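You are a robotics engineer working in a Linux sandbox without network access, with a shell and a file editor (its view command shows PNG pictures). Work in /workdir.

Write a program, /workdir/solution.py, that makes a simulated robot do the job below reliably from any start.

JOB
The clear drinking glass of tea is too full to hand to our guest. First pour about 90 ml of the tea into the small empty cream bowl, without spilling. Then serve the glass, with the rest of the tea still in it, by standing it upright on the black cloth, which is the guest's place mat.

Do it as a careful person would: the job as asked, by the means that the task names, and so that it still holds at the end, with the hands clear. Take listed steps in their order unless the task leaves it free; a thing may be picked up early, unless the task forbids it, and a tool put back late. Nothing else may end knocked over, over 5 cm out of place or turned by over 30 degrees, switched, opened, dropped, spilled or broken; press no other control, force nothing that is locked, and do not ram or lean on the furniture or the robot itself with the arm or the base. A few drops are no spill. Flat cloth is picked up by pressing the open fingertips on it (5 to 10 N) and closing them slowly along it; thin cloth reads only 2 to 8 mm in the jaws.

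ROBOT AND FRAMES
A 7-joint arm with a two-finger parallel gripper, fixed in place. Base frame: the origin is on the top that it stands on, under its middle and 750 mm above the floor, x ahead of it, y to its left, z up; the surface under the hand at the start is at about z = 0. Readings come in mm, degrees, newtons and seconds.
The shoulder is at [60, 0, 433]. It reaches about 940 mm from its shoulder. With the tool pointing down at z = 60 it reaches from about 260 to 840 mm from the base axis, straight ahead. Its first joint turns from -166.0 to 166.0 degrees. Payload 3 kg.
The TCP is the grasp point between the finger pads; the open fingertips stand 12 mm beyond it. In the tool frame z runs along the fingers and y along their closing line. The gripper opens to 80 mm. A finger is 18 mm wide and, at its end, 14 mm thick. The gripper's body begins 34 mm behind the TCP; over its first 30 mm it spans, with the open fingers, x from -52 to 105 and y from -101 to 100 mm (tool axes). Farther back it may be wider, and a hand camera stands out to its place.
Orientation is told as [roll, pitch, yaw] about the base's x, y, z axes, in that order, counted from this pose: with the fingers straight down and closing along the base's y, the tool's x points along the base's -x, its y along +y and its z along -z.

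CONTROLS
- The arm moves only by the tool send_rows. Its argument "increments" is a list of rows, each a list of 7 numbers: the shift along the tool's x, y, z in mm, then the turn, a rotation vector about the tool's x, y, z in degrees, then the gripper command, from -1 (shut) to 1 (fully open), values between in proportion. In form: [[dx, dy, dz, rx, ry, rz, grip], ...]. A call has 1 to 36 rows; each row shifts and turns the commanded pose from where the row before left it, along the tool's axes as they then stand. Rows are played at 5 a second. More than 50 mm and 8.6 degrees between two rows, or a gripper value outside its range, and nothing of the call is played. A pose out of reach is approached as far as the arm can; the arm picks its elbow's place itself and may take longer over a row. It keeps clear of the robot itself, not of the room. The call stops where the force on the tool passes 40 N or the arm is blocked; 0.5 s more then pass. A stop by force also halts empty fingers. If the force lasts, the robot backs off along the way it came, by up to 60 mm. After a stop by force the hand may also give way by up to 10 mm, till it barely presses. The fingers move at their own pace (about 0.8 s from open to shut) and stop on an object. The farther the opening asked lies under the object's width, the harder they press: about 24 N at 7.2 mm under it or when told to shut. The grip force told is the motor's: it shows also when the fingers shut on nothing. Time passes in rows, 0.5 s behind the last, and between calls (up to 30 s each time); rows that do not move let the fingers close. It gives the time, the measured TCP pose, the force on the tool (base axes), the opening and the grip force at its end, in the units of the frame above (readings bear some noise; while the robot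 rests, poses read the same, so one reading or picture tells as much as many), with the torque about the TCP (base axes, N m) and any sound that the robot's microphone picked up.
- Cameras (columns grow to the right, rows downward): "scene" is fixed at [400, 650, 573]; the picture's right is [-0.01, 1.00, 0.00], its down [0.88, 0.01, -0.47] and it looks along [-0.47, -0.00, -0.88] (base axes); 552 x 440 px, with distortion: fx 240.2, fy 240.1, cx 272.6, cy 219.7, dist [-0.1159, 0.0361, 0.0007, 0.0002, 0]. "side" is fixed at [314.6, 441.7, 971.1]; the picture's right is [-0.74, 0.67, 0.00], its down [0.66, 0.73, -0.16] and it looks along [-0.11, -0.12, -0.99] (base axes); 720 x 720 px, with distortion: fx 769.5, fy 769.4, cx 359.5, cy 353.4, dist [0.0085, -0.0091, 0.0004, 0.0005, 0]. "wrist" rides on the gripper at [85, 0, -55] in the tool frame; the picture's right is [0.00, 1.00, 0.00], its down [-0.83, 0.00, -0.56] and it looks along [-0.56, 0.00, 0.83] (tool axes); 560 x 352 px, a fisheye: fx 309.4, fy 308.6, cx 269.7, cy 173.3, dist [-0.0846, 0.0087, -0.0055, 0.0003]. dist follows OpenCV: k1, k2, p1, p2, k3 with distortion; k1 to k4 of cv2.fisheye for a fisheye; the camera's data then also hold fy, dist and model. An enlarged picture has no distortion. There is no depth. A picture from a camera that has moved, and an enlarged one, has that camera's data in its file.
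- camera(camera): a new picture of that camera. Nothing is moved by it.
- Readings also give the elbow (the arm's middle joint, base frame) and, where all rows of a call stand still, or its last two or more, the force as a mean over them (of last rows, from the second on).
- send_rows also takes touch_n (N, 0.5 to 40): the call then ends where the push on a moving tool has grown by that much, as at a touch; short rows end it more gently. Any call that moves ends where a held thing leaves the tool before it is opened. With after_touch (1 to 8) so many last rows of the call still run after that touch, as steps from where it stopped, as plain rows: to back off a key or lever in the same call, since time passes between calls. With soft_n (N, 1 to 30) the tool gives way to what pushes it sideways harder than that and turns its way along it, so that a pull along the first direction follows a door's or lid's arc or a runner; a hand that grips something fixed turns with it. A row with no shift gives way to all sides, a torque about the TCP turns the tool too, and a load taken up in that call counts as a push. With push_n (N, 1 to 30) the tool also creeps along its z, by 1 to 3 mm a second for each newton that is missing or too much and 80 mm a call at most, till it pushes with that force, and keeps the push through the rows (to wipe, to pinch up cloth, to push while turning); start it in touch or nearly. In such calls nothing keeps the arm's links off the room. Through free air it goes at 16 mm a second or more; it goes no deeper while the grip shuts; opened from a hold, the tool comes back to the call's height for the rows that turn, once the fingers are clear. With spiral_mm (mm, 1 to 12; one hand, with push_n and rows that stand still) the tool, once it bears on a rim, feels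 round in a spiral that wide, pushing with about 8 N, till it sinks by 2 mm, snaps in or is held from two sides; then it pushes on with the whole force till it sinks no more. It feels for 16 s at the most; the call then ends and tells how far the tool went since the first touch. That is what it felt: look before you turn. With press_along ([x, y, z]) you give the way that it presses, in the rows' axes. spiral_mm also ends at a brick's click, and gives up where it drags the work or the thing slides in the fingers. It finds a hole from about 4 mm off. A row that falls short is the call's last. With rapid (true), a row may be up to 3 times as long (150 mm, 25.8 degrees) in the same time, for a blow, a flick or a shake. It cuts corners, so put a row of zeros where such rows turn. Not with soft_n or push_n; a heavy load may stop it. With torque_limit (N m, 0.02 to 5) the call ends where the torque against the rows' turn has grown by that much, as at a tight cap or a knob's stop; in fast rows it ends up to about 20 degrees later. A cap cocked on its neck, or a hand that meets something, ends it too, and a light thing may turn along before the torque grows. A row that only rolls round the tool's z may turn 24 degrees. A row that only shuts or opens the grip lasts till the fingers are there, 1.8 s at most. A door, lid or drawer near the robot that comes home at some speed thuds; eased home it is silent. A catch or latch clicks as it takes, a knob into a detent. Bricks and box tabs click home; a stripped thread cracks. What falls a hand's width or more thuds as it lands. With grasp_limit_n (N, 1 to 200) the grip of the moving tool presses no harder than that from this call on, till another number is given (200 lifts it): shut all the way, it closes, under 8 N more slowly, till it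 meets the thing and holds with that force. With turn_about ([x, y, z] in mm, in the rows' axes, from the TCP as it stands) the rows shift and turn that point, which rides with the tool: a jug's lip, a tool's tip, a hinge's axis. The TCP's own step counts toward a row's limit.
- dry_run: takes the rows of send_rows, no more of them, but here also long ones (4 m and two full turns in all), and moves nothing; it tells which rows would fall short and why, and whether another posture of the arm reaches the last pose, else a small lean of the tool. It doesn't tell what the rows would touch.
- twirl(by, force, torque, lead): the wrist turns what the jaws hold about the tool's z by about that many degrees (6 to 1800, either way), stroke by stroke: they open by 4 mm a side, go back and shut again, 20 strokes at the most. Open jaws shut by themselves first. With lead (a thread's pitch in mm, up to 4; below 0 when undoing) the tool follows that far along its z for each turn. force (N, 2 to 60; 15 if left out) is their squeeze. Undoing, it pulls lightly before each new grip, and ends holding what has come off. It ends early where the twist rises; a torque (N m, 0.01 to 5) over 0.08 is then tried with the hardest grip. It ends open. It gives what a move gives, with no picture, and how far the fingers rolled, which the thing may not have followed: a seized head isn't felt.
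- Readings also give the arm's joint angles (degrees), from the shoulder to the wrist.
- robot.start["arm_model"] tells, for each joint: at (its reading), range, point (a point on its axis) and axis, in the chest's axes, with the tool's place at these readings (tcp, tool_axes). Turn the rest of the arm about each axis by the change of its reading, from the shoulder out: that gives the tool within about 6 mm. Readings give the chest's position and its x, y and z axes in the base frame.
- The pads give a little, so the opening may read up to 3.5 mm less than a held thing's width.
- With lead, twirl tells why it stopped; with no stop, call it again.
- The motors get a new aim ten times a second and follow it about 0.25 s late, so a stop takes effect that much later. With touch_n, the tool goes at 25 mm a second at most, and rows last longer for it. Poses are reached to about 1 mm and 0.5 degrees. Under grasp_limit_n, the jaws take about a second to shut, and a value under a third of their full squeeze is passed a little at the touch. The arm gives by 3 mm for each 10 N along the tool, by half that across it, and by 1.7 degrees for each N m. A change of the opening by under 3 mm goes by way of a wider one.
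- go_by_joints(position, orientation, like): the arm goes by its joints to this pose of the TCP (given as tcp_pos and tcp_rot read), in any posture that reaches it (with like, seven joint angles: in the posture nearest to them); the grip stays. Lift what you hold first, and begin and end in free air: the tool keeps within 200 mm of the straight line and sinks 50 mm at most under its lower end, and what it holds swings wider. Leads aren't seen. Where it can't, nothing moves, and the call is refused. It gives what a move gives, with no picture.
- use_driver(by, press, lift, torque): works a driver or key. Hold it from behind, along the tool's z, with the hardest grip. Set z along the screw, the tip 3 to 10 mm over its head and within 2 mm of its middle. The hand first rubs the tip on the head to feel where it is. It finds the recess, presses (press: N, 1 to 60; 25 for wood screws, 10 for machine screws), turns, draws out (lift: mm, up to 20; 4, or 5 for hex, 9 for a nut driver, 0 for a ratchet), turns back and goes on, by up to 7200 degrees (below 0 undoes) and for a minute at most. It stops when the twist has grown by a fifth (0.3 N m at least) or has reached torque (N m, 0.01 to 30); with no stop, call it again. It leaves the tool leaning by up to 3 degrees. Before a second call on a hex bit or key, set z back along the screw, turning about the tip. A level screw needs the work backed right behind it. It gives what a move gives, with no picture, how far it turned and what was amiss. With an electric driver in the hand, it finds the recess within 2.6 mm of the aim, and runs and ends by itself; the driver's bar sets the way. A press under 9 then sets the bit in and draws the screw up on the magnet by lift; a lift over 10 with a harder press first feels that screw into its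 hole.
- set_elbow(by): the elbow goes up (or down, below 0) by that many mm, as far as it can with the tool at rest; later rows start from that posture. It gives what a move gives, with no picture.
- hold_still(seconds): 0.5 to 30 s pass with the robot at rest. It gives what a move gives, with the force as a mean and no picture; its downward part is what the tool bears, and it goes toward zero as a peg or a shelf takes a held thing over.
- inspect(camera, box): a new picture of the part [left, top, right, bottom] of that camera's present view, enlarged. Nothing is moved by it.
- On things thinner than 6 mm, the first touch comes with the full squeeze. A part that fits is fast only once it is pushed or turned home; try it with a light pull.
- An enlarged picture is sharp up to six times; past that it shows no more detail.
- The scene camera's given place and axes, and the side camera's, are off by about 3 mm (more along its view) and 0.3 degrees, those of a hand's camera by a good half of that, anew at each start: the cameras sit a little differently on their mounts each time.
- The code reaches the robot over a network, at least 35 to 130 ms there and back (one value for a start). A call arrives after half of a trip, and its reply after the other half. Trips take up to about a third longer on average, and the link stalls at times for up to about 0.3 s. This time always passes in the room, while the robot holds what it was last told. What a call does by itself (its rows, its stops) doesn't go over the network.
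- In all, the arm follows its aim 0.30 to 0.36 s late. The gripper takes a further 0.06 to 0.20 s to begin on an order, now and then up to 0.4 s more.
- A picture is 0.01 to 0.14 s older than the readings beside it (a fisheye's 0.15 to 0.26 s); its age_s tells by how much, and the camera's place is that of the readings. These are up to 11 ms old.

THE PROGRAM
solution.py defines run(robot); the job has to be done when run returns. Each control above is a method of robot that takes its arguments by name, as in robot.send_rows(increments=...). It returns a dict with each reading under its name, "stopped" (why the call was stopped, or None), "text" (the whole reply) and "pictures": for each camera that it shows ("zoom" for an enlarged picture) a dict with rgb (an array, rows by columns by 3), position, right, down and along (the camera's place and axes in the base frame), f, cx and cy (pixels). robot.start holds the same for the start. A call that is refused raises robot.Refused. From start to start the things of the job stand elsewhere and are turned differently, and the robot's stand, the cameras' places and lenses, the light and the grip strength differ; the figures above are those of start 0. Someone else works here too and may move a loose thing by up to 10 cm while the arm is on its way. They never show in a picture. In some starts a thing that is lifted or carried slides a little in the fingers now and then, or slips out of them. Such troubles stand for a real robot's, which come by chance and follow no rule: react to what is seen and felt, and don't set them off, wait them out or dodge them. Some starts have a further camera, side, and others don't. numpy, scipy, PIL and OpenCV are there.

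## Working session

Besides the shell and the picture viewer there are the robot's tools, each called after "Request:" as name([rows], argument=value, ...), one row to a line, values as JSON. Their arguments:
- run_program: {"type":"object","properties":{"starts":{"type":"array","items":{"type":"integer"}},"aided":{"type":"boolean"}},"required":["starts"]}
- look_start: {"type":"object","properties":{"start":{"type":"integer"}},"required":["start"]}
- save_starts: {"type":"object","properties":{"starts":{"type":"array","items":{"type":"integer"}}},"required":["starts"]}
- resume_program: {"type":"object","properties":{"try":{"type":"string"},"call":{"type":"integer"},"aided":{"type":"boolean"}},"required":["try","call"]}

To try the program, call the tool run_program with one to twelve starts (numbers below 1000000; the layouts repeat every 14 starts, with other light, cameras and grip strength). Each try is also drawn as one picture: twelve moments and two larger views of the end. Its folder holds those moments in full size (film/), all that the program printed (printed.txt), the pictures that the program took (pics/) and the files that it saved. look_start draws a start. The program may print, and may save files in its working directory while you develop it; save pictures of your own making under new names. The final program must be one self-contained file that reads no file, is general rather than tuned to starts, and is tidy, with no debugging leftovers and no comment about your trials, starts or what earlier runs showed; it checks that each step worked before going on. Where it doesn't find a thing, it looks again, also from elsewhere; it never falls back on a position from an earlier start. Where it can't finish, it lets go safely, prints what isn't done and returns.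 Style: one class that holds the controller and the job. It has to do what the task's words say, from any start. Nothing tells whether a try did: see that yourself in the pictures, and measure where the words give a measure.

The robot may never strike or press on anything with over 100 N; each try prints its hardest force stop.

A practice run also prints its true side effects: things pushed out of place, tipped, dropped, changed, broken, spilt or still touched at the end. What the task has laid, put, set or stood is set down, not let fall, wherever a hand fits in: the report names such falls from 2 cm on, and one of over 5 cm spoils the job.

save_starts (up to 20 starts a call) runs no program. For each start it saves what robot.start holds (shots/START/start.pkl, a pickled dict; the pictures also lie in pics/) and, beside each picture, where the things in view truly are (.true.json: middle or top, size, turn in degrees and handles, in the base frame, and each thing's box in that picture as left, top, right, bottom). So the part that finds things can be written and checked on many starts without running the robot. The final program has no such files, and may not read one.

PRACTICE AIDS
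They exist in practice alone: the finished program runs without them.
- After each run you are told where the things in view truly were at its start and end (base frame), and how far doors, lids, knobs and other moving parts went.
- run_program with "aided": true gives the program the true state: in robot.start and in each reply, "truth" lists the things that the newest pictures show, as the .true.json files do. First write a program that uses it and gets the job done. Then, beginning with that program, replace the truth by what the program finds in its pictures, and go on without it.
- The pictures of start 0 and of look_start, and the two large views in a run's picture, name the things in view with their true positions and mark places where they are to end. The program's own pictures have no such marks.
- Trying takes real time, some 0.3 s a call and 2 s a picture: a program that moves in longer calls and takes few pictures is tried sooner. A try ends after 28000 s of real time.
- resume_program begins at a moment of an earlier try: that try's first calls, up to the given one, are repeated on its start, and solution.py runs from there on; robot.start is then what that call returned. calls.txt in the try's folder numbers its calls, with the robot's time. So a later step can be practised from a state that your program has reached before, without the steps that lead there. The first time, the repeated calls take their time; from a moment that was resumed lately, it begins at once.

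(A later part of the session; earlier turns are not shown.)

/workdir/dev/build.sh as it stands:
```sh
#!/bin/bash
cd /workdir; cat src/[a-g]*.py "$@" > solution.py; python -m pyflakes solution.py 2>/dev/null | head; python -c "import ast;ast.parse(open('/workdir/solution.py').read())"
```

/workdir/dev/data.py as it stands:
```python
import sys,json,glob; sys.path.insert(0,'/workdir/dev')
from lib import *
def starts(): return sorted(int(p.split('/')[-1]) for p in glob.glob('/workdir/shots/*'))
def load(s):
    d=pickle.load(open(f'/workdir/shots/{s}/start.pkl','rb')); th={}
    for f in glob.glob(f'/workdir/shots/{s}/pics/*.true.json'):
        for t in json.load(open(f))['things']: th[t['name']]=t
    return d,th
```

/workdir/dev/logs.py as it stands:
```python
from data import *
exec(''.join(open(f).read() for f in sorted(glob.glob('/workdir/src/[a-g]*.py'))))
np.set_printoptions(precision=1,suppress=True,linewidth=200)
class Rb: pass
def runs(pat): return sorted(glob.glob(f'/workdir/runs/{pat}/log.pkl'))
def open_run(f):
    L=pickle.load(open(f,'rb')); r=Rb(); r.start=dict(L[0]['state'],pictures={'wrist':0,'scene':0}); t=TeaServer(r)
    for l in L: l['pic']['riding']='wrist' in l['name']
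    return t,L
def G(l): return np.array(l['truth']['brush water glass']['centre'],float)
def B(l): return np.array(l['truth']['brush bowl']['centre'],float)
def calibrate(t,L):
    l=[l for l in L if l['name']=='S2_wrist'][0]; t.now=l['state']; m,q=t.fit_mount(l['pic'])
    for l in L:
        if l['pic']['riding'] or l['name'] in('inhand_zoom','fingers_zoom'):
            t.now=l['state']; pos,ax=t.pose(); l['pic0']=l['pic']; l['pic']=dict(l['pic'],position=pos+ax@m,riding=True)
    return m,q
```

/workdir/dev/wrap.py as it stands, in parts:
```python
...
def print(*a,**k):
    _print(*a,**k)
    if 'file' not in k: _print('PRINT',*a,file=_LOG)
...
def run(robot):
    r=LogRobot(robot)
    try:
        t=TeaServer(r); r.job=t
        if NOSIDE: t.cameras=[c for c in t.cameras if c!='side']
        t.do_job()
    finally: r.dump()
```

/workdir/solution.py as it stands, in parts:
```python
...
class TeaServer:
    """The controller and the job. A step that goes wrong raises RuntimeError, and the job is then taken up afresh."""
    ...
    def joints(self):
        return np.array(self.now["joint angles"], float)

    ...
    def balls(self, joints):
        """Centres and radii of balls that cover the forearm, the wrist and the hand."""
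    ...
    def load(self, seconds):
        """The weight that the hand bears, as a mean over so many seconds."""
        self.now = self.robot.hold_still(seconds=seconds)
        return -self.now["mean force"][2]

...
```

View /workdir/runs/022_start1407/film.png

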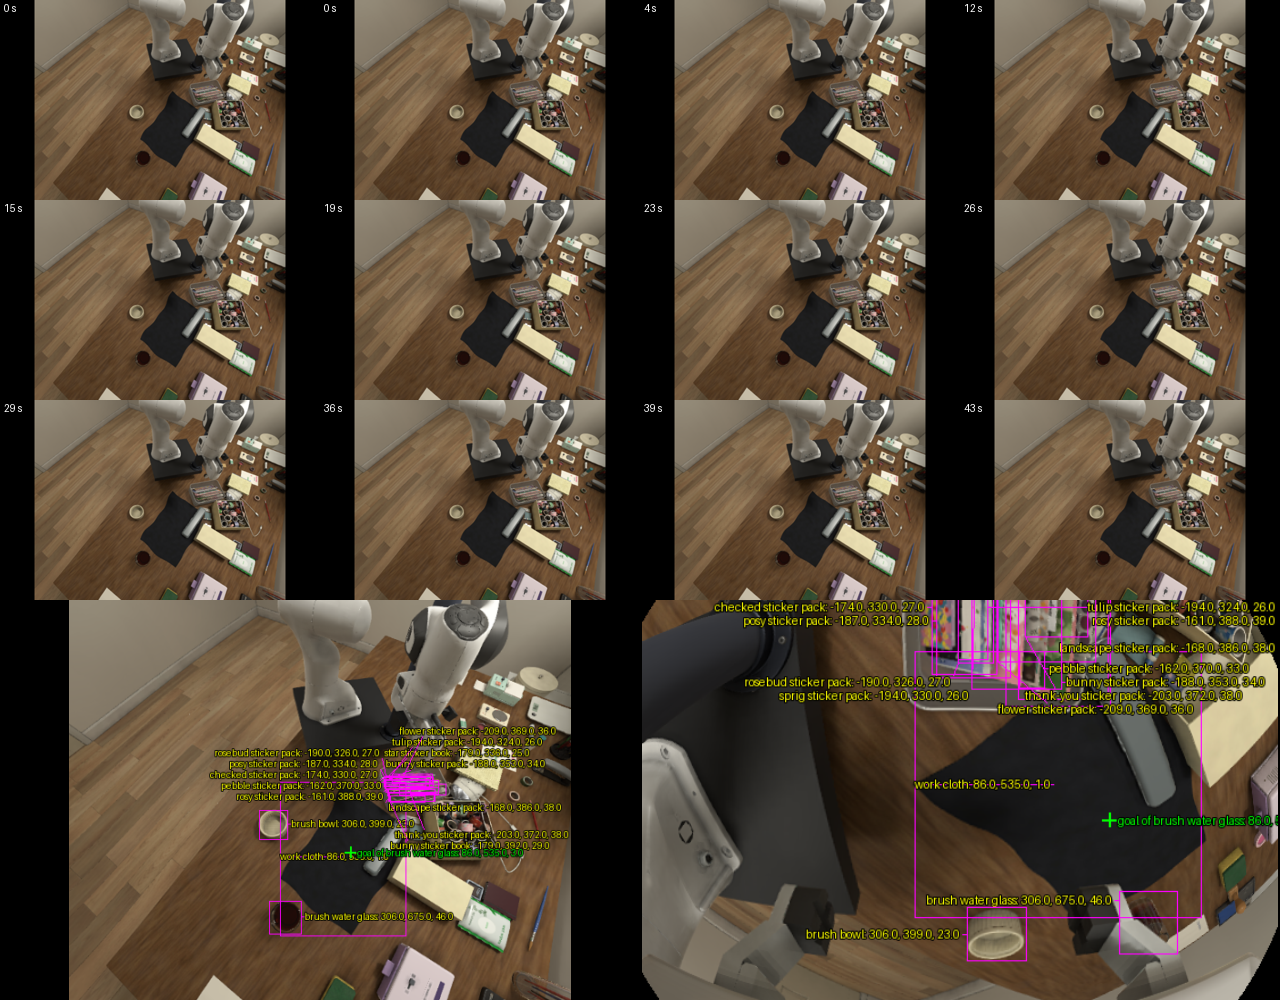

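Request:
save_starts(starts=[1407])

```text
shots/1407: start.pkl, pics/000_scene.true.json, pics/000_wrist.true.json, pics/000_side.true.json
```

```bash
cd /workdir; python - <<'E'
import sys; sys.path.insert(0,'dev')
from logs import *
for s in starts():
    d,th=load(s)
    r=Rb(); r.start=d; t=TeaServer(r); c,rad=t.balls(t.joints())
    post=(np.linalg.norm(c[:,:2]-t.POST[:2],axis=1)-t.POST[2]-rad).min()
    if s==1407 or post<150 or d['tcp_pos'][2]<230: print(s,s%14,d['tcp_pos'],d['tcp_rot'],d['joint angles'],'post gap %.0f'%post)
P=np.array([load(s)[0]['tcp_pos'] for s in starts() if s%14!=13]); print(P.min(0),P.max(0))
E
cp solution.py dev/clean_022.py; dev/build.sh dev/wrap.py; sed -i 's/^        t.do_job()/        t.TRIES=1; t.do_job()/' solution.py
```

```text
0 0 [97.7, 543.9, 282.9] [0.0, 0.0, 0.0] [91.2, 11.5, -5.2, 127.7, 1.6, 40.9, 85.0] post gap 63
1 1 [110.3, 529.6, 292.8] [0.0, 0.0, 0.0] [84.5, 8.5, 0.0, 130.2, 0.0, 41.3, 84.6] post gap 73
2 2 [26.9, 427.2, 295.3] [0.0, 0.0, 0.0] [58.6, -9.1, 36.8, 149.8, 8.8, 37.9, 88.0] post gap 55
4 4 [160.2, 429.5, 373.6] [0.0, 0.0, 0.0] [74.6, -14.0, 2.2, 143.2, 0.7, 50.8, 76.4] post gap 112
5 5 [-53.9, 406.9, 328.0] [0.0, 0.0, 0.0] [63.7, -16.7, 42.8, 149.0, 16.2, 44.5, 93.6] post gap -17
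6 6 [295.1, 411.9, 315.8] [0.0, 0.0, 0.0] [58.3, -2.7, 1.9, 140.6, 0.1, 42.1, 60.2] post gap 112
7 7 [-133.4, 439.8, 312.1] [0.1, 0.1, 0.1] [101.3, -1.3, 12.4, 139.6, 0.5, 41.6, 113.3] post gap 1
8 8 [-10.0, 457.9, 289.8] [0.0, 0.0, 0.0] [88.6, -1.3, 10.1, 143.7, 0.4, 37.6, 98.4] post gap 66
9 9 [-184.3, 489.3, 298.8] [0.0, 0.0, 0.0] [129.6, 10.3, -13.2, 126.8, 3.4, 43.2, 114.1] post gap 4
10 10 [91.4, 537.1, 302.9] [0.0, 0.0, 0.0] [88.2, 8.3, -1.5, 128.6, 0.3, 43.1, 86.4] post gap 67
11 11 [-50.1, 517.5, 358.4] [0.0, 0.0, 0.0] [102.4, 1.8, -0.3, 127.7, 0.0, 50.5, 102.0] post gap 61
12 12 [274.3, 407.6, 334.8] [0.0, 0.0, 0.0] [58.8, -7.0, 3.5, 142.2, 0.6, 44.7, 61.8] post gap 106
13 13 [336.7, -237.2, 335.8] [0.0, 0.0, 0.0] [-40.6, -24.2, 0.0, 159.0, 0.0, 45.2, -40.7] post gap 109
14 0 [-158.8, 478.2, 312.7] [0.0, 0.0, 0.0] [127.6, 5.6, -13.0, 130.7, 1.8, 43.9, 113.3] post gap 19
15 1 [220.0, 432.3, 355.8] [0.0, 0.0, 0.0] [65.9, -9.0, 3.8, 140.9, 0.8, 48.1, 69.1] post gap 102
16 2 [451.4, 177.7, 374.5] [0.0, 0.0, 0.0] [22.4, -16.1, 2.0, 145.1, 0.7, 50.9, 23.9] post gap 112
18 4 [339.6, 401.6, 350.5] [0.0, 0.0, 0.0] [52.9, -3.8, 2.3, 136.0, 0.2, 47.9, 55.0] post gap 117
19 5 [416.7, 156.8, 303.1] [0.0, 0.0, 0.0] [22.2, -15.0, 1.6, 156.5, 0.7, 38.5, 23.3] post gap 116
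20 6 [138.3, 385.3, 314.3] [0.0, 0.0, 0.0] [77.3, -15.9, 1.2, 155.3, 0.5, 40.6, 78.1] post gap 114
21 7 [333.2, 402.5, 349.2] [0.0, 0.0, 0.0] [53.0, -4.2, 2.9, 136.6, 0.3, 47.6, 55.6] post gap 115
22 8 [296.2, 431.3, 313.4] [0.0, 0.0, 0.0] [61.0, 0.3, 0.3, 137.4, 0.0, 42.4, 61.3] post gap 114
23 9 [-174.4, 452.3, 339.2] [0.1, 0.1, 0.1] [114.0, 0.4, 3.4, 132.8, 0.0, 46.7, 117.3] post gap -1
25 11 [-142.7, 405.3, 289.8] [0.0, 0.0, 0.0] [106.5, -2.8, 10.2, 145.6, 0.8, 37.2, 116.0] post gap -24
26 12 [96.2, 430.5, 377.5] [0.0, 0.0, 0.0] [73.5, -16.3, 11.6, 144.5, 4.1, 51.5, 82.0] post gap 90
28 0 [-11.4, 511.9, 346.1] [0.1, 0.1, 0.0] [99.1, 0.9, -1.2, 131.0, 0.1, 48.0, 97.8] post gap 67
29 1 [263.7, 442.2, 294.5] [0.0, 0.0, 0.0] [65.3, 1.7, 0.0, 139.0, 0.0, 39.3, 65.3] post gap 109
30 2 [12.1, 478.0, 303.8] [0.1, 0.1, 0.0] [95.2, -0.4, 0.5, 140.0, 0.1, 40.3, 95.6] post gap 72
32 4 [-46.5, 394.3, 285.7] [0.0, 0.0, 0.0] [52.5, -15.3, 55.3, 153.2, 20.9, 37.5, 90.0] post gap -18
33 5 [337.4, 267.5, 359.3] [0.0, 0.0, 0.0] [40.9, -22.8, 3.1, 153.8, 1.6, 49.0, 42.7] post gap 101
34 6 [18.4, 504.3, 330.1] [0.1, 0.0, 0.0] [95.0, 0.7, -0.3, 133.9, 0.1, 45.3, 94.6] post gap 70
35 7 [375.5, 317.3, 281.7] [0.0, 0.0, 0.0] [43.8, -2.6, 1.4, 146.9, 0.1, 35.7, 45.1] post gap 133
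36 8 [63.7, 377.8, 367.1] [0.0, 0.0, 0.0] [73.1, -26.0, 16.6, 154.3, 9.3, 51.1, 82.2] post gap 43
37 9 [-59.5, 498.5, 351.5] [0.0, 0.0, 0.0] [102.7, -0.2, 0.8, 131.4, 0.0, 48.8, 103.5] post gap 63
38 10 [-70.1, 409.2, 325.3] [0.0, 0.0, 0.0] [63.1, -15.4, 45.4, 148.0, 15.8, 44.0, 96.0] post gap -22
39 11 [305.5, 319.5, 354.2] [0.0, 0.0, 0.0] [50.2, -19.0, 2.3, 151.3, 1.0, 47.7, 51.7] post gap 108
40 12 [89.9, 448.2, 336.5] [0.0, 0.0, 0.0] [73.5, -9.2, 12.8, 144.2, 2.9, 44.8, 84.1] post gap 93
41 13 [479.7, 71.7, 365.8] [0.0, 0.0, 0.0] [7.8, -16.0, 1.9, 146.5, 0.7, 49.5, 9.1] post gap 120
42 0 [129.5, 379.6, 361.6] [0.0, 0.0, 0.0] [78.2, -23.0, 1.5, 153.6, 0.8, 49.4, 79.1] post gap 99
43 1 [31.4, 424.5, 385.7] [0.0, 0.0, 0.0] [62.0, -20.8, 31.1, 144.8, 13.1, 54.0, 83.7] post gap 32
44 2 [-29.6, 444.8, 326.8] [0.0, 0.0, 0.0] [62.3, -9.2, 39.4, 143.8, 8.4, 43.7, 95.2] post gap 30
45 3 [297.9, 409.3, 332.1] [0.0, 0.0, 0.0] [57.1, -4.5, 2.8, 139.9, 0.3, 44.6, 59.6] post gap 110
46 4 [70.3, 427.7, 381.0] [0.0, 0.0, 0.0] [75.0, -17.5, 13.4, 145.0, 5.1, 52.2, 84.7] post gap 71
48 6 [-53.9, 406.9, 315.3] [0.0, 0.0, 0.0] [62.0, -15.1, 44.8, 149.7, 15.8, 42.2, 94.0] post gap -14
49 7 [-111.3, 472.3, 372.3] [0.0, 0.0, 0.0] [51.2, -6.8, 58.1, 132.0, 7.4, 51.9, 104.5] post gap 14
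50 8 [-95.2, 453.2, 347.1] [0.2, 0.0, 0.0] [50.0, -10.1, 58.6, 138.1, 11.6, 47.6, 100.3] post gap 2
51 9 [240.5, 398.9, 285.0] [0.0, 0.0, 0.0] [62.2, -4.5, 3.5, 148.5, 0.5, 35.9, 65.3] post gap 104
53 11 [384.4, 239.2, 357.8] [0.0, 0.0, 0.0] [35.6, -19.3, 0.8, 151.0, 0.4, 48.3, 36.1] post gap 105
54 12 [439.0, 303.0, 354.4] [0.0, 0.0, 0.0] [36.1, -4.9, 2.5, 136.5, 0.3, 48.4, 38.5] post gap 135
55 13 [305.0, -291.9, 346.2] [0.0, 0.0, 0.0] [-49.8, -22.2, -0.3, 155.5, -0.1, 46.6, -49.9] post gap 112
68 12 [188.6, 418.5, 291.6] [0.0, 0.0, 0.0] [70.3, -5.4, 2.7, 148.3, 0.4, 37.1, 72.6] post gap 98
69 13 [478.5, -117.2, 383.0] [0.0, 0.0, 0.0] [1.7, -16.7, -17.1, 143.6, -6.1, 52.5, -10.9] post gap 147
1407 7 [-88.9, 324.0, 277.4] [0.0, 0.0, 0.0] [47.5, -48.9, 75.2, 158.3, 59.9, 57.3, 72.6] post gap -45
[-184.3  156.8  277.4] [506.3 543.9 385.7]
```

Request:
run_program(starts=[1407], aided=true)

```text
start 1407: the program ran to its end; ended at 4 s after 10 calls; force stops 0; side effects: none; picture: runs/024_start1407/film.png
truly, at the start (base frame, mm): brush water glass middle [306.0, 675.0, 46.0], turned 47.0 degrees; brush bowl middle [306.0, 399.0, 23.0], turned -139.0 degrees; work cloth middle [86.0, 535.0, 1.0]; rosy sticker pack middle [-161.0, 388.0, 39.0], turned 0.0 degrees; landscape sticker pack middle [-168.0, 386.0, 38.0], turned 0.0 degrees; pebble sticker pack middle [-162.0, 370.0, 33.0], turned 0.0 degrees; checked sticker pack middle [-174.0, 330.0, 27.0], turned 0.0 degrees; bunny sticker pack middle [-188.0, 353.0, 34.0], turned 0.0 degrees; posy sticker pack middle [-187.0, 334.0, 28.0], turned 0.0 degrees; star sticker book middle [-179.0, 336.0, 25.0], turned 0.0 degrees; thank-you sticker pack middle [-203.0, 372.0, 38.0], turned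 0.0 degrees; rosebud sticker pack middle [-190.0, 326.0, 27.0], turned 0.0 degrees; sprig sticker pack middle [-194.0, 330.0, 26.0], turned 0.0 degrees; tulip sticker pack middle [-194.0, 324.0, 26.0], turned 0.0 degrees; bunny sticker book middle [-179.0, 392.0, 29.0], turned 0.0 degrees; flower sticker pack middle [-209.0, 369.0, 36.0], turned 0.0 degrees
truly, at the end (base frame, mm): brush water glass middle [306.0, 675.0, 46.0], turned 47.0 degrees; brush bowl middle [306.0, 399.0, 23.0], turned -139.0 degrees; work cloth middle [86.0, 535.0, 1.0]; rosy sticker pack middle [-161.0, 388.0, 39.0], turned 0.0 degrees; landscape sticker pack middle [-168.0, 386.0, 38.0], turned 0.0 degrees; pebble sticker pack middle [-162.0, 370.0, 33.0], turned 0.0 degrees; checked sticker pack middle [-174.0, 330.0, 27.0], turned 0.0 degrees; bunny sticker pack middle [-188.0, 353.0, 34.0], turned 0.0 degrees; posy sticker pack middle [-187.0, 334.0, 28.0], turned 0.0 degrees; star sticker book middle [-179.0, 336.0, 25.0], turned 0.0 degrees; thank-you sticker pack middle [-203.0, 372.0, 38.0], turned 0.0 degrees; rosebud sticker pack middle [-190.0, 326.0, 27.0], turned 0.0 degrees; sprig sticker pack middle [-194.0, 330.0, 26.0], turned 0.0 degrees; tulip sticker pack middle [-194.0, 324.0, 26.0], turned 0.0 degrees; bunny sticker book middle [-179.0, 392.0, 29.0], turned 0.0 degrees; flower sticker pack middle [-209.0, 369.0, 36.0], turned 0.0 degrees
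Setback: no cloth is to be seen standing on the desk.
Not done: about 0 of 90 ml are poured; the glass is not served.
```

```bash
cd /workdir; cat runs/023_start1407/log.txt | cut -c1-400
```

```text
cat: runs/023_start1407/log.txt: No such file or directory
```

```bash
cd /workdir; cat runs/024_start1407/log.txt | cut -c1-500; python - <<'E'
import cv2,numpy as np
ims=[cv2.imread(f'/workdir/shots/1407/pics/000_{c}.png') for c in('scene','side')]
ims=[cv2.resize(i,None,fx=600/i.shape[0],fy=600/i.shape[0]) for i in ims]
cv2.imwrite('/workdir/dev/m.png',(255*(np.hstack(ims)/255.)**0.7).astype(np.uint8))
E
```

```text
    #4 fit_glass -> ([305.7, 677.3, 90.8], 0.71)  err [-0.3, 2.3]
    #5 fit_bowl -> ([305.2, 401.6], 1.00)  err [-0.8, 2.6]
    #5 look_for glass bowl -> {glass:[305.7, 677.3], bowl:[305.2, 401.6]} 
   REFUSED go_by_joints it found no way there; nothing moved
   REFUSED go_by_joints it found no way there; nothing moved
   REFUSED go_by_joints it found no way there; nothing moved
   REFUSED go_by_joints it found no way there; nothing moved
   REFUSED go_by_joints it found no way there; nothing moved
PRINT Setback: no cloth is to be seen standing on the desk.
PRINT Not done: about 0 of 90 ml are poured; the glass is not served.
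```

View /workdir/dev/m.png

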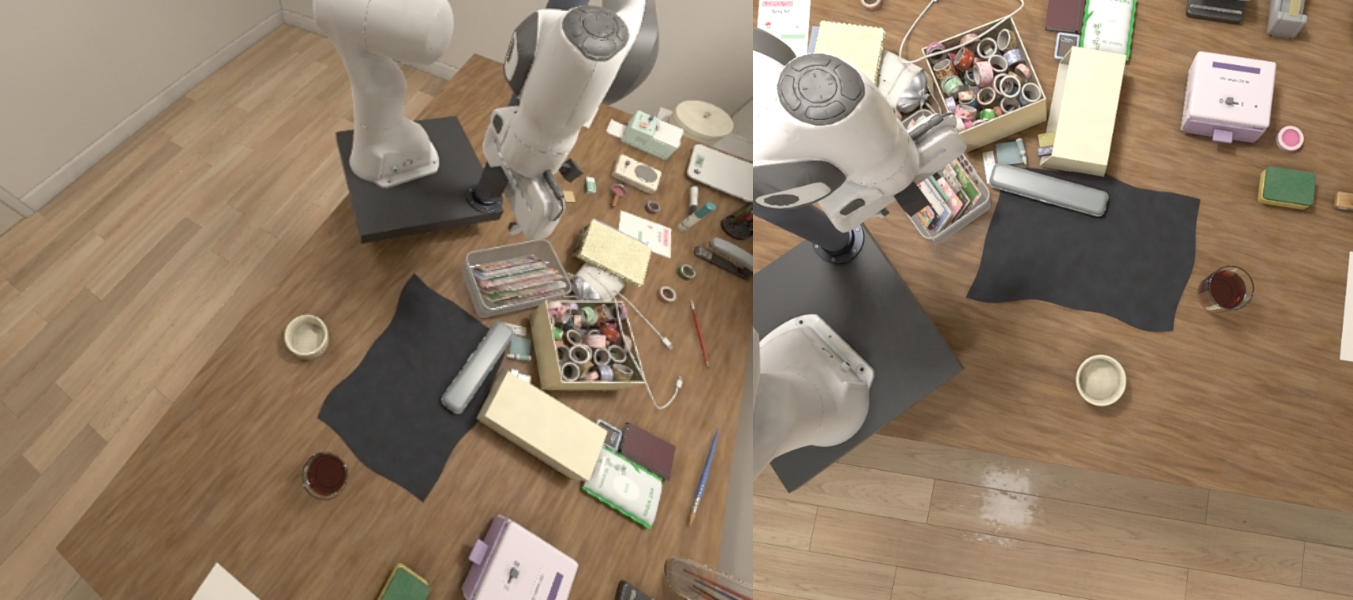

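```bash
cd /workdir && wc -l src/*.py && cat src/a_head.py src/b_arm.py src/f_move.py
```

```text
  200 src/a_head.py
   53 src/b_arm.py
  176 src/c_see.py
  161 src/d_fit.py
  190 src/e_plan.py
   55 src/f_move.py
  303 src/g_job.py
 1138 total
"""Pour about 90 ml of tea from the glass into the bowl, then stand the glass on the black cloth.

The glass is held from the side, with the hand nearly level and its camera on top, and is tipped forward over the bowl.
Units are mm, degrees, newtons and seconds; places are in the base frame unless they are named otherwise.
"""
import warnings

import cv2
import numpy as np
from scipy import ndimage
from scipy.spatial.transform import Rotation

UP = np.array([0.0, 0.0, 1.0])
TOOL_DOWN = np.diag([-1.0, 1.0, -1.0])


class TeaServer:
    """The controller and the job. A step that goes wrong raises RuntimeError, and the job is then taken up afresh."""

    # The millilitres to pour, the shortfall that calls for a second pour, and how often the job is taken up.
    PORTION, SHORTFALL, TRIES = 90.0, 10.0, 12

    # The things of the job. Rims are given by the middle line of their bead.
    GLASS_RADIUS, GLASS_HEIGHT, GLASS_FOOT_RADIUS = 39.3, 92.0, 35.0
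    GLASS_RIM_RADIUS, GLASS_RIM_HEIGHT, GLASS_WALL, GLASS_FLOOR = 38.6, 90.6, 2.8, 10.0
    GLASS_WEIGHT, WEIGHT_PER_ML = 2.63, 0.00981
    BOWL_RADIUS, BOWL_HEIGHT, BOWL_FOOT_RADIUS = 45.0, 46.0, 41.0
    # The rim's dark line seems to lean toward the camera by this angle; the rim's bead has this radius.
    RIM_SKEW, BEAD_RADIUS = 2.5, 1.3

    # The hold: the TCP's height on the glass, how far beyond the TCP the glass's axis lies, and the hand's dip.
    # It is low and deep, with the palm against the glass, so that the glass does not swing in the fingers when tipped.
    GRASP_HEIGHT, GRASP_DEPTH, GRASP_DIP = 47.0, 6.5, 14.0
    # Heights of the TCP for looking from afar and from close by, and how far behind the glass it comes down.
    HOVER_HEIGHT, PEEK_HEIGHT, STAND_OFF = 260.0, 140.0, 55.0
    # The glass is carried upright, with its foot this high over the desk and this far from the bowl's middle.
    CLEARANCE, BERTH = 70.0, 120.0

    # The pour: the lip stays this far short of the bowl's middle, and the glass's wall this far from the bowl's rim.
    LIP_SHORT, WALL_GAP = 15.0, 10.0
    # Tea that runs slowly clings to the glass, so it is tipped briskly, a little past the tilt that keeps the rest.
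    TILT_STEP, OVERTILT = 8.5, 7.1
    # The cost of a plan that cannot be carried out.
    BARRED = 100.0

    # The ground map.
    CELL, MAP_REACH = 5.0, 1060.0
    UNSEEN, WOOD, CLOTH, THING = 0, 1, 2, 3

    # The edge of a finger's white part as the hand camera sees it, in the tool frame.
    FINGER_OUTLINE = [(9, 39.6, -14.7), (9, 48.0, -6.0), (9, 49.3, -5.3), (9, 49.3, 9.7), (9, 54.6, 9.7),
                      (9, 54.6, -4.8), (9, 56.2, -5.9), (9, 66.7, -21.5), (9, 66.7, -26.0)]
    # The robot's own stand: a plate (lowest and highest corner) and a post (x, y, radius).
    PLATE = np.array([[-195.0, -140.0, 0.0], [158.0, 215.0, 102.0]])
    POST = (-158.0, 162.0, 48.0)

    def __init__(self, robot):
        self.robot = robot
        self.now = robot.start
        self.aim = self.pose()
        self.grip = 1.0
        self.cameras = [name for name in ("side", "scene", "wrist") if name in robot.start["pictures"]]

        model = robot.start["arm_model"]
        chest = np.array(robot.start["chest position"])
        chest_axes = np.array(robot.start["chest axes"])
        self.joint_zero = np.array(model["at"])
        self.joint_range = np.array(model["range"])
        self.joint_points = chest + np.array(model["point"]) @ chest_axes
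        self.joint_axes = self.unit(np.array(model["axis"]) @ chest_axes)
        self.tool_point = chest + np.array(model["tcp"]) @ chest_axes
        self.tool_axes = (np.array(model["tool_axes"]) @ chest_axes).T
        self.shoulder = self.joint_points[0]

        ticks = np.arange(-self.MAP_REACH, self.MAP_REACH + 1, self.CELL)
        self.cells = np.stack(np.meshgrid(ticks, ticks, indexing="ij"), -1) + self.shoulder[:2]
        self.ground = np.full(self.cells.shape[:2], self.UNSEEN)
        self.bare = np.zeros(self.ground.shape, bool)
        self.mount = (robot.start["pictures"]["wrist"]["position"] - self.aim[0]) @ self.aim[1]
        self.mount_quality = 0.0

        self.glass = self.bowl = self.spot = self.grasp_heading = self.gripped_width = None
        self.holding, self.blocked = False, []
        self.hold = self.good_hold()
        self.tea_at_first, self.tipped, self.poured = None, False, 0.0
        self.look_tilt = 25.0

    # ------------------------------------------------------------------ geometry

    @staticmethod
    def unit(vectors):
        return vectors / np.maximum(np.linalg.norm(vectors, axis=-1, keepdims=True), 1e-9)

    @staticmethod
    def at_height(xy, z):
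        xy = np.asarray(xy, float)
        return np.stack(np.broadcast_arrays(xy[..., 0], xy[..., 1], z), -1)

    @staticmethod
    def ahead(heading):
        angle = np.radians(heading)
        return np.stack([np.cos(angle), np.sin(angle), 0 * angle], -1)

    @classmethod
    def facing(cls, heading, dip=0.0):
        """Tool axes with the fingers along the heading, dipped below level, and the camera on top."""
        heading, dip = np.broadcast_arrays(np.asarray(heading, float), np.radians(dip))
        forward, cos, sin = cls.ahead(heading), np.cos(dip)[..., None], np.sin(dip)[..., None]
        x, z = UP * cos + forward * sin, forward * cos - UP * sin
        return np.stack([x, np.cross(z, x), z], -1)

    def bearing(self, xy):
        """Direction of a place as seen from the shoulder."""
        offset = np.asarray(xy)[..., :2] - self.shoulder[:2]
        return np.degrees(np.arctan2(offset[..., 1], offset[..., 0]))

    @staticmethod
    def stance(position, heading, dip=0.0):
        """A pose without roll as five numbers: the TCP's place, the heading and the dip."""
        position = np.asarray(position, float)
        return np.stack(np.broadcast_arrays(*np.moveaxis(position, -1, 0), heading, dip), -1)

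    def between(self, start, end, shares):
        """Stances on the way from start to end, on an arc round the shoulder."""
        start, end = np.broadcast_arrays(start, end)
        shares = np.reshape(shares, (-1,) + (1,) * (end.ndim - 1))

        def blend(first, last):
            return first + (last - first) * shares

        def blend_angle(first, last):
            return blend(first, first + (last - first + 180) % 360 - 180)

        reach = blend(*(np.linalg.norm(stance[..., :2] - self.shoulder[:2], axis=-1) for stance in (start, end)))
        xy = (self.shoulder + reach[..., None] * self.ahead(blend_angle(self.bearing(start), self.bearing(end))))
        return self.stance(self.at_height(xy, blend(start[..., 2], end[..., 2])),
                           blend_angle(start[..., 3], end[..., 3]), blend(start[..., 4], end[..., 4]))

    def aimed(self):
        """The stance that the arm was last told to take."""
        position, axes = self.aim
        forward = np.cross(UP, axes[:, 1])
        dip = np.arctan2(axes[:, 0] @ forward, axes[:, 0] @ UP)
        return self.stance(position, np.degrees(np.arctan2(forward[1], forward[0])), np.degrees(dip))

    def pose(self):
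        turn = Rotation.from_euler("xyz", self.now["tcp_rot"], degrees=True).as_matrix()
        return np.array(self.now["tcp_pos"], float), turn @ TOOL_DOWN

    def joints(self):
        return np.array(self.now["joint angles"], float)

    def bore(self, height):
        """The glass's inner radius at this height over its foot."""
        flare = (self.GLASS_RADIUS - self.GLASS_FOOT_RADIUS) / self.GLASS_HEIGHT
        return self.GLASS_FOOT_RADIUS - self.GLASS_WALL + flare * height

    def millilitres(self, level):
        """How much tea the upright glass holds at this level."""
        low, high = self.bore(self.GLASS_FLOOR), self.bore(level)
        return np.pi * (level - self.GLASS_FLOOR) * (low ** 2 + low * high + high ** 2) / 3000

    def brim_tilt(self, millilitres):
        """The tilt at which so much tea stands at the glass's lip."""
        heights, tilts = np.arange(self.GLASS_FLOOR + 0.5, self.GLASS_HEIGHT), np.arange(1.0, 90.0)
        edge = self.bore(self.GLASS_HEIGHT) - (self.GLASS_HEIGHT - heights) / np.tan(np.radians(tilts))[:, None]
        edge = np.clip(edge / self.bore(heights), -1, 1)
        kept = (self.bore(heights) ** 2 * (np.arccos(edge) - edge * np.sqrt(1 - edge ** 2))).sum(-1) / 1000
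        return np.interp(-millilitres, -kept, tilts)

    def good_hold(self):
        """A hold is the middle of the glass's rim in the tool frame and the glass's forward lean in the fingers."""
        rim = np.array([self.GRASP_DEPTH, 0.0, self.GLASS_RIM_HEIGHT - self.GRASP_HEIGHT])
        return np.append(rim @ self.facing(0.0, self.GRASP_DIP), -self.GRASP_DIP)

    def slide(self):
        """How far the glass has slid down and outward in the fingers, and by what angle it has swung forward."""
        outward, _, up = self.facing(0.0, -self.hold[3]) @ self.hold[:3]
        return self.GLASS_RIM_HEIGHT - self.GRASP_HEIGHT - up, outward - self.GRASP_DEPTH, self.hold[3] + self.GRASP_DIP

    def tilt(self):
        """How far the held glass is tipped forward."""
        return self.aimed()[4] + self.hold[3]

    def held_point(self, drop, forward=0.0):
        """In the tool frame, the point of the held glass that lies so far under its rim and before its axis."""
        cos, sin = np.cos(np.radians(self.hold[3])), np.sin(np.radians(self.hold[3]))
        return self.hold[:3] - drop * np.array([cos, 0, sin]) + forward * np.array([-sin, 0, cos])

    def held_rim(self, holds):
        """The middle of the rim and the glass's axis in the base frame, for a stack of holds."""
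        position, axes = self.pose()
        lean = np.radians(holds[..., 3:])
        return position + holds[..., :3] @ axes.T, np.cos(lean) * axes[:, 0] + np.sin(lean) * axes[:, 2]

    def foot_height(self):
        """How high over the desk the held glass's lowest point is."""
        rim, axis = self.held_rim(self.hold)
        return rim[2] - self.GLASS_RIM_HEIGHT * axis[2] - self.GLASS_FOOT_RADIUS * np.hypot(*axis[:2])

    # ------------------------------------------------------------------ the arm's model

    def forward(self, joints):
        """TCP, tool axes, joint points and joint axes for a stack of joint angles."""
        turn = np.broadcast_to(np.eye(3), joints.shape[:-1] + (3, 3))
        shift = np.zeros(joints.shape[:-1] + (3,))
        points, axes = [], []
        for index, (point, axis) in enumerate(zip(self.joint_points, self.joint_axes)):
            points.append(turn @ point + shift)
            axes.append(turn @ axis)
            angle = np.radians(joints[..., index] - self.joint_zero[index])[..., None, None]
            cross = np.cross(np.eye(3), axis)
            turn = turn @ (np.eye(3) + np.sin(angle) * cross + (1 - np.cos(angle)) * (cross @ cross))
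            shift = points[-1] - turn @ point
        return turn @ self.tool_point + shift, turn @ self.tool_axes, np.stack(points, -2), np.stack(axes, -2)

    def solve(self, joints, position, axes, rounds):
        """Least joint motion from a stack of postures to a stack of poses, and by how much each pose is missed."""
        lever = 200.0
        low, high = self.joint_range.T
        for remaining in range(rounds, -1, -1):
            tcp, tool, points, joint_axes = self.forward(joints)
            twist = Rotation.from_matrix(axes @ tool.swapaxes(-1, -2)).as_rotvec()
            error = np.concatenate([position - tcp, twist * lever], -1)
            miss = np.linalg.norm(error, axis=-1)
            if remaining == 0 or miss.max() < 0.2:
                break
            jacobian = np.concatenate([np.cross(joint_axes, tcp[:, None] - points), joint_axes * lever], -1)
            damping = (20 + 5 * miss)[:, None, None] * np.eye(6)
            for _ in range(2):
                gram = jacobian.swapaxes(1, 2) @ jacobian + damping
                step = np.degrees(jacobian @ np.linalg.solve(gram, error[..., None]))[..., 0]
                stuck = ((joints <= low) & (step < 0)) | ((joints >= high) & (step > 0))
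                jacobian = jacobian * ~stuck[..., None]
            step *= np.minimum(1, 25 / np.maximum(np.abs(step).max(-1, keepdims=True), 1e-9))
            joints = np.clip(joints + step, low, high)
        return joints, miss

    def balls(self, joints):
        """Centres and radii of balls that cover the forearm, the wrist and the hand."""
        tcp, tool, points, axes = self.forward(joints)
        elbow, wrist = points[..., 3, :], points[..., 4, :]
        forearm, wrist_axis = axes[..., 4, :], axes[..., 5, :]
        balls = [(elbow + axes[..., 3, :] * side, 62) for side in (-50, 50)]
        balls += [(wrist - forearm * back, 58) for back in (330, 270, 210)]
        balls += [(wrist - forearm * back + wrist_axis * side, 48) for back in (140, 70) for side in (-60, 60)]
        balls += [(wrist + wrist_axis * side, 54) for side in (-70, 0, 70)]
        hand = [(0, 0, z, 48) for z in (-230, -195, -160, -130)] + [(44, 0, -207, 50), (0, -65, -125, 30)]
        hand += [(0, y, z, 30) for y in (-75, -38, 0, 38, 75) for z in (-60, -85)] + [(0, 85, -110, 24)]
        hand += [(-32, 0, -55, 20), (85, 0, -60, 25)] + [(0, y, z, 15) for y in (-52, 52) for z in (-25, 0)]
        balls += [(tcp + tool @ np.array(ball[:3], float), ball[3]) for ball in hand]
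        return np.stack([centre for centre, _ in balls], -2), np.array([radius for _, radius in balls], float)

    # ------------------------------------------------------------------ moving

    def play(self, stances, **options):
        """Send the tool through the stances, one to a row. Tells why the call was stopped, if it was."""
        position, axes = self.aim
        rows = []
        for stance in stances:
            turned = self.facing(stance[3], stance[4])
            twist = Rotation.from_matrix(axes.T @ turned).as_rotvec(degrees=True)
            rows.append([float(value) for value in (*(stance[:3] - position) @ axes, *twist, self.grip)])
            position, axes = stance[:3], turned
        self.now = self.robot.send_rows(increments=rows, **options)
        self.aim = (position, axes)
        if self.now["stopped"]:
            self.aim = self.pose()
        return self.now["stopped"]

    def glide(self, goal, speed=150.0, **options):
        """Go to a stance, starting and ending gently. Tells why the move was stopped, if it was."""
        start = self.aimed()
        steps = np.diff(self.between(start, goal, np.linspace(0, 1, 9)), axis=0)
        length = np.linalg.norm(steps[:, :3], axis=-1).sum()
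        angle = np.linalg.norm(steps[:, 3:], axis=-1).sum()
        count = max(2, int(np.ceil(7.5 * max(length / speed, angle / 30.0))))
        legs = int(np.ceil(count / 36))
        shares = np.linspace(0, 1, int(np.ceil(count / legs)) + 1)[1:]
        for leg in range(legs):
            stopped = self.play(self.between(start, goal, (leg + shares ** 2 * (3 - 2 * shares)) / legs), **options)
            if stopped:
                return stopped
        return None

    def swing_to(self, stance, posture):
        """Go by the joints, through free air, to a stance in the posture nearest to the given one."""
        with warnings.catch_warnings():
            warnings.simplefilter("ignore")
            turn = Rotation.from_matrix(self.facing(stance[3], stance[4]) @ TOOL_DOWN).as_euler("xyz", degrees=True)
        self.now = self.robot.go_by_joints(position=stance[:3].tolist(), orientation=turn.tolist(),
                                           like=[float(angle) for angle in posture])
        self.aim = self.pose()
        if self.now["stopped"]:
            raise RuntimeError(f"the arm was stopped on its way ({self.now['stopped']})")

    def arm_touches(self):
        """Whether the last move told of a touch that was not the tool's."""
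        return any(words in self.now["text"] for words in ("leant on", "arm was blocked"))

    def set_grip(self, grip):
        self.grip = grip
        self.play([self.aimed()])

    def load(self, seconds):
        """The weight that the hand bears, as a mean over so many seconds."""
        self.now = self.robot.hold_still(seconds=seconds)
        return -self.now["mean force"][2]
```

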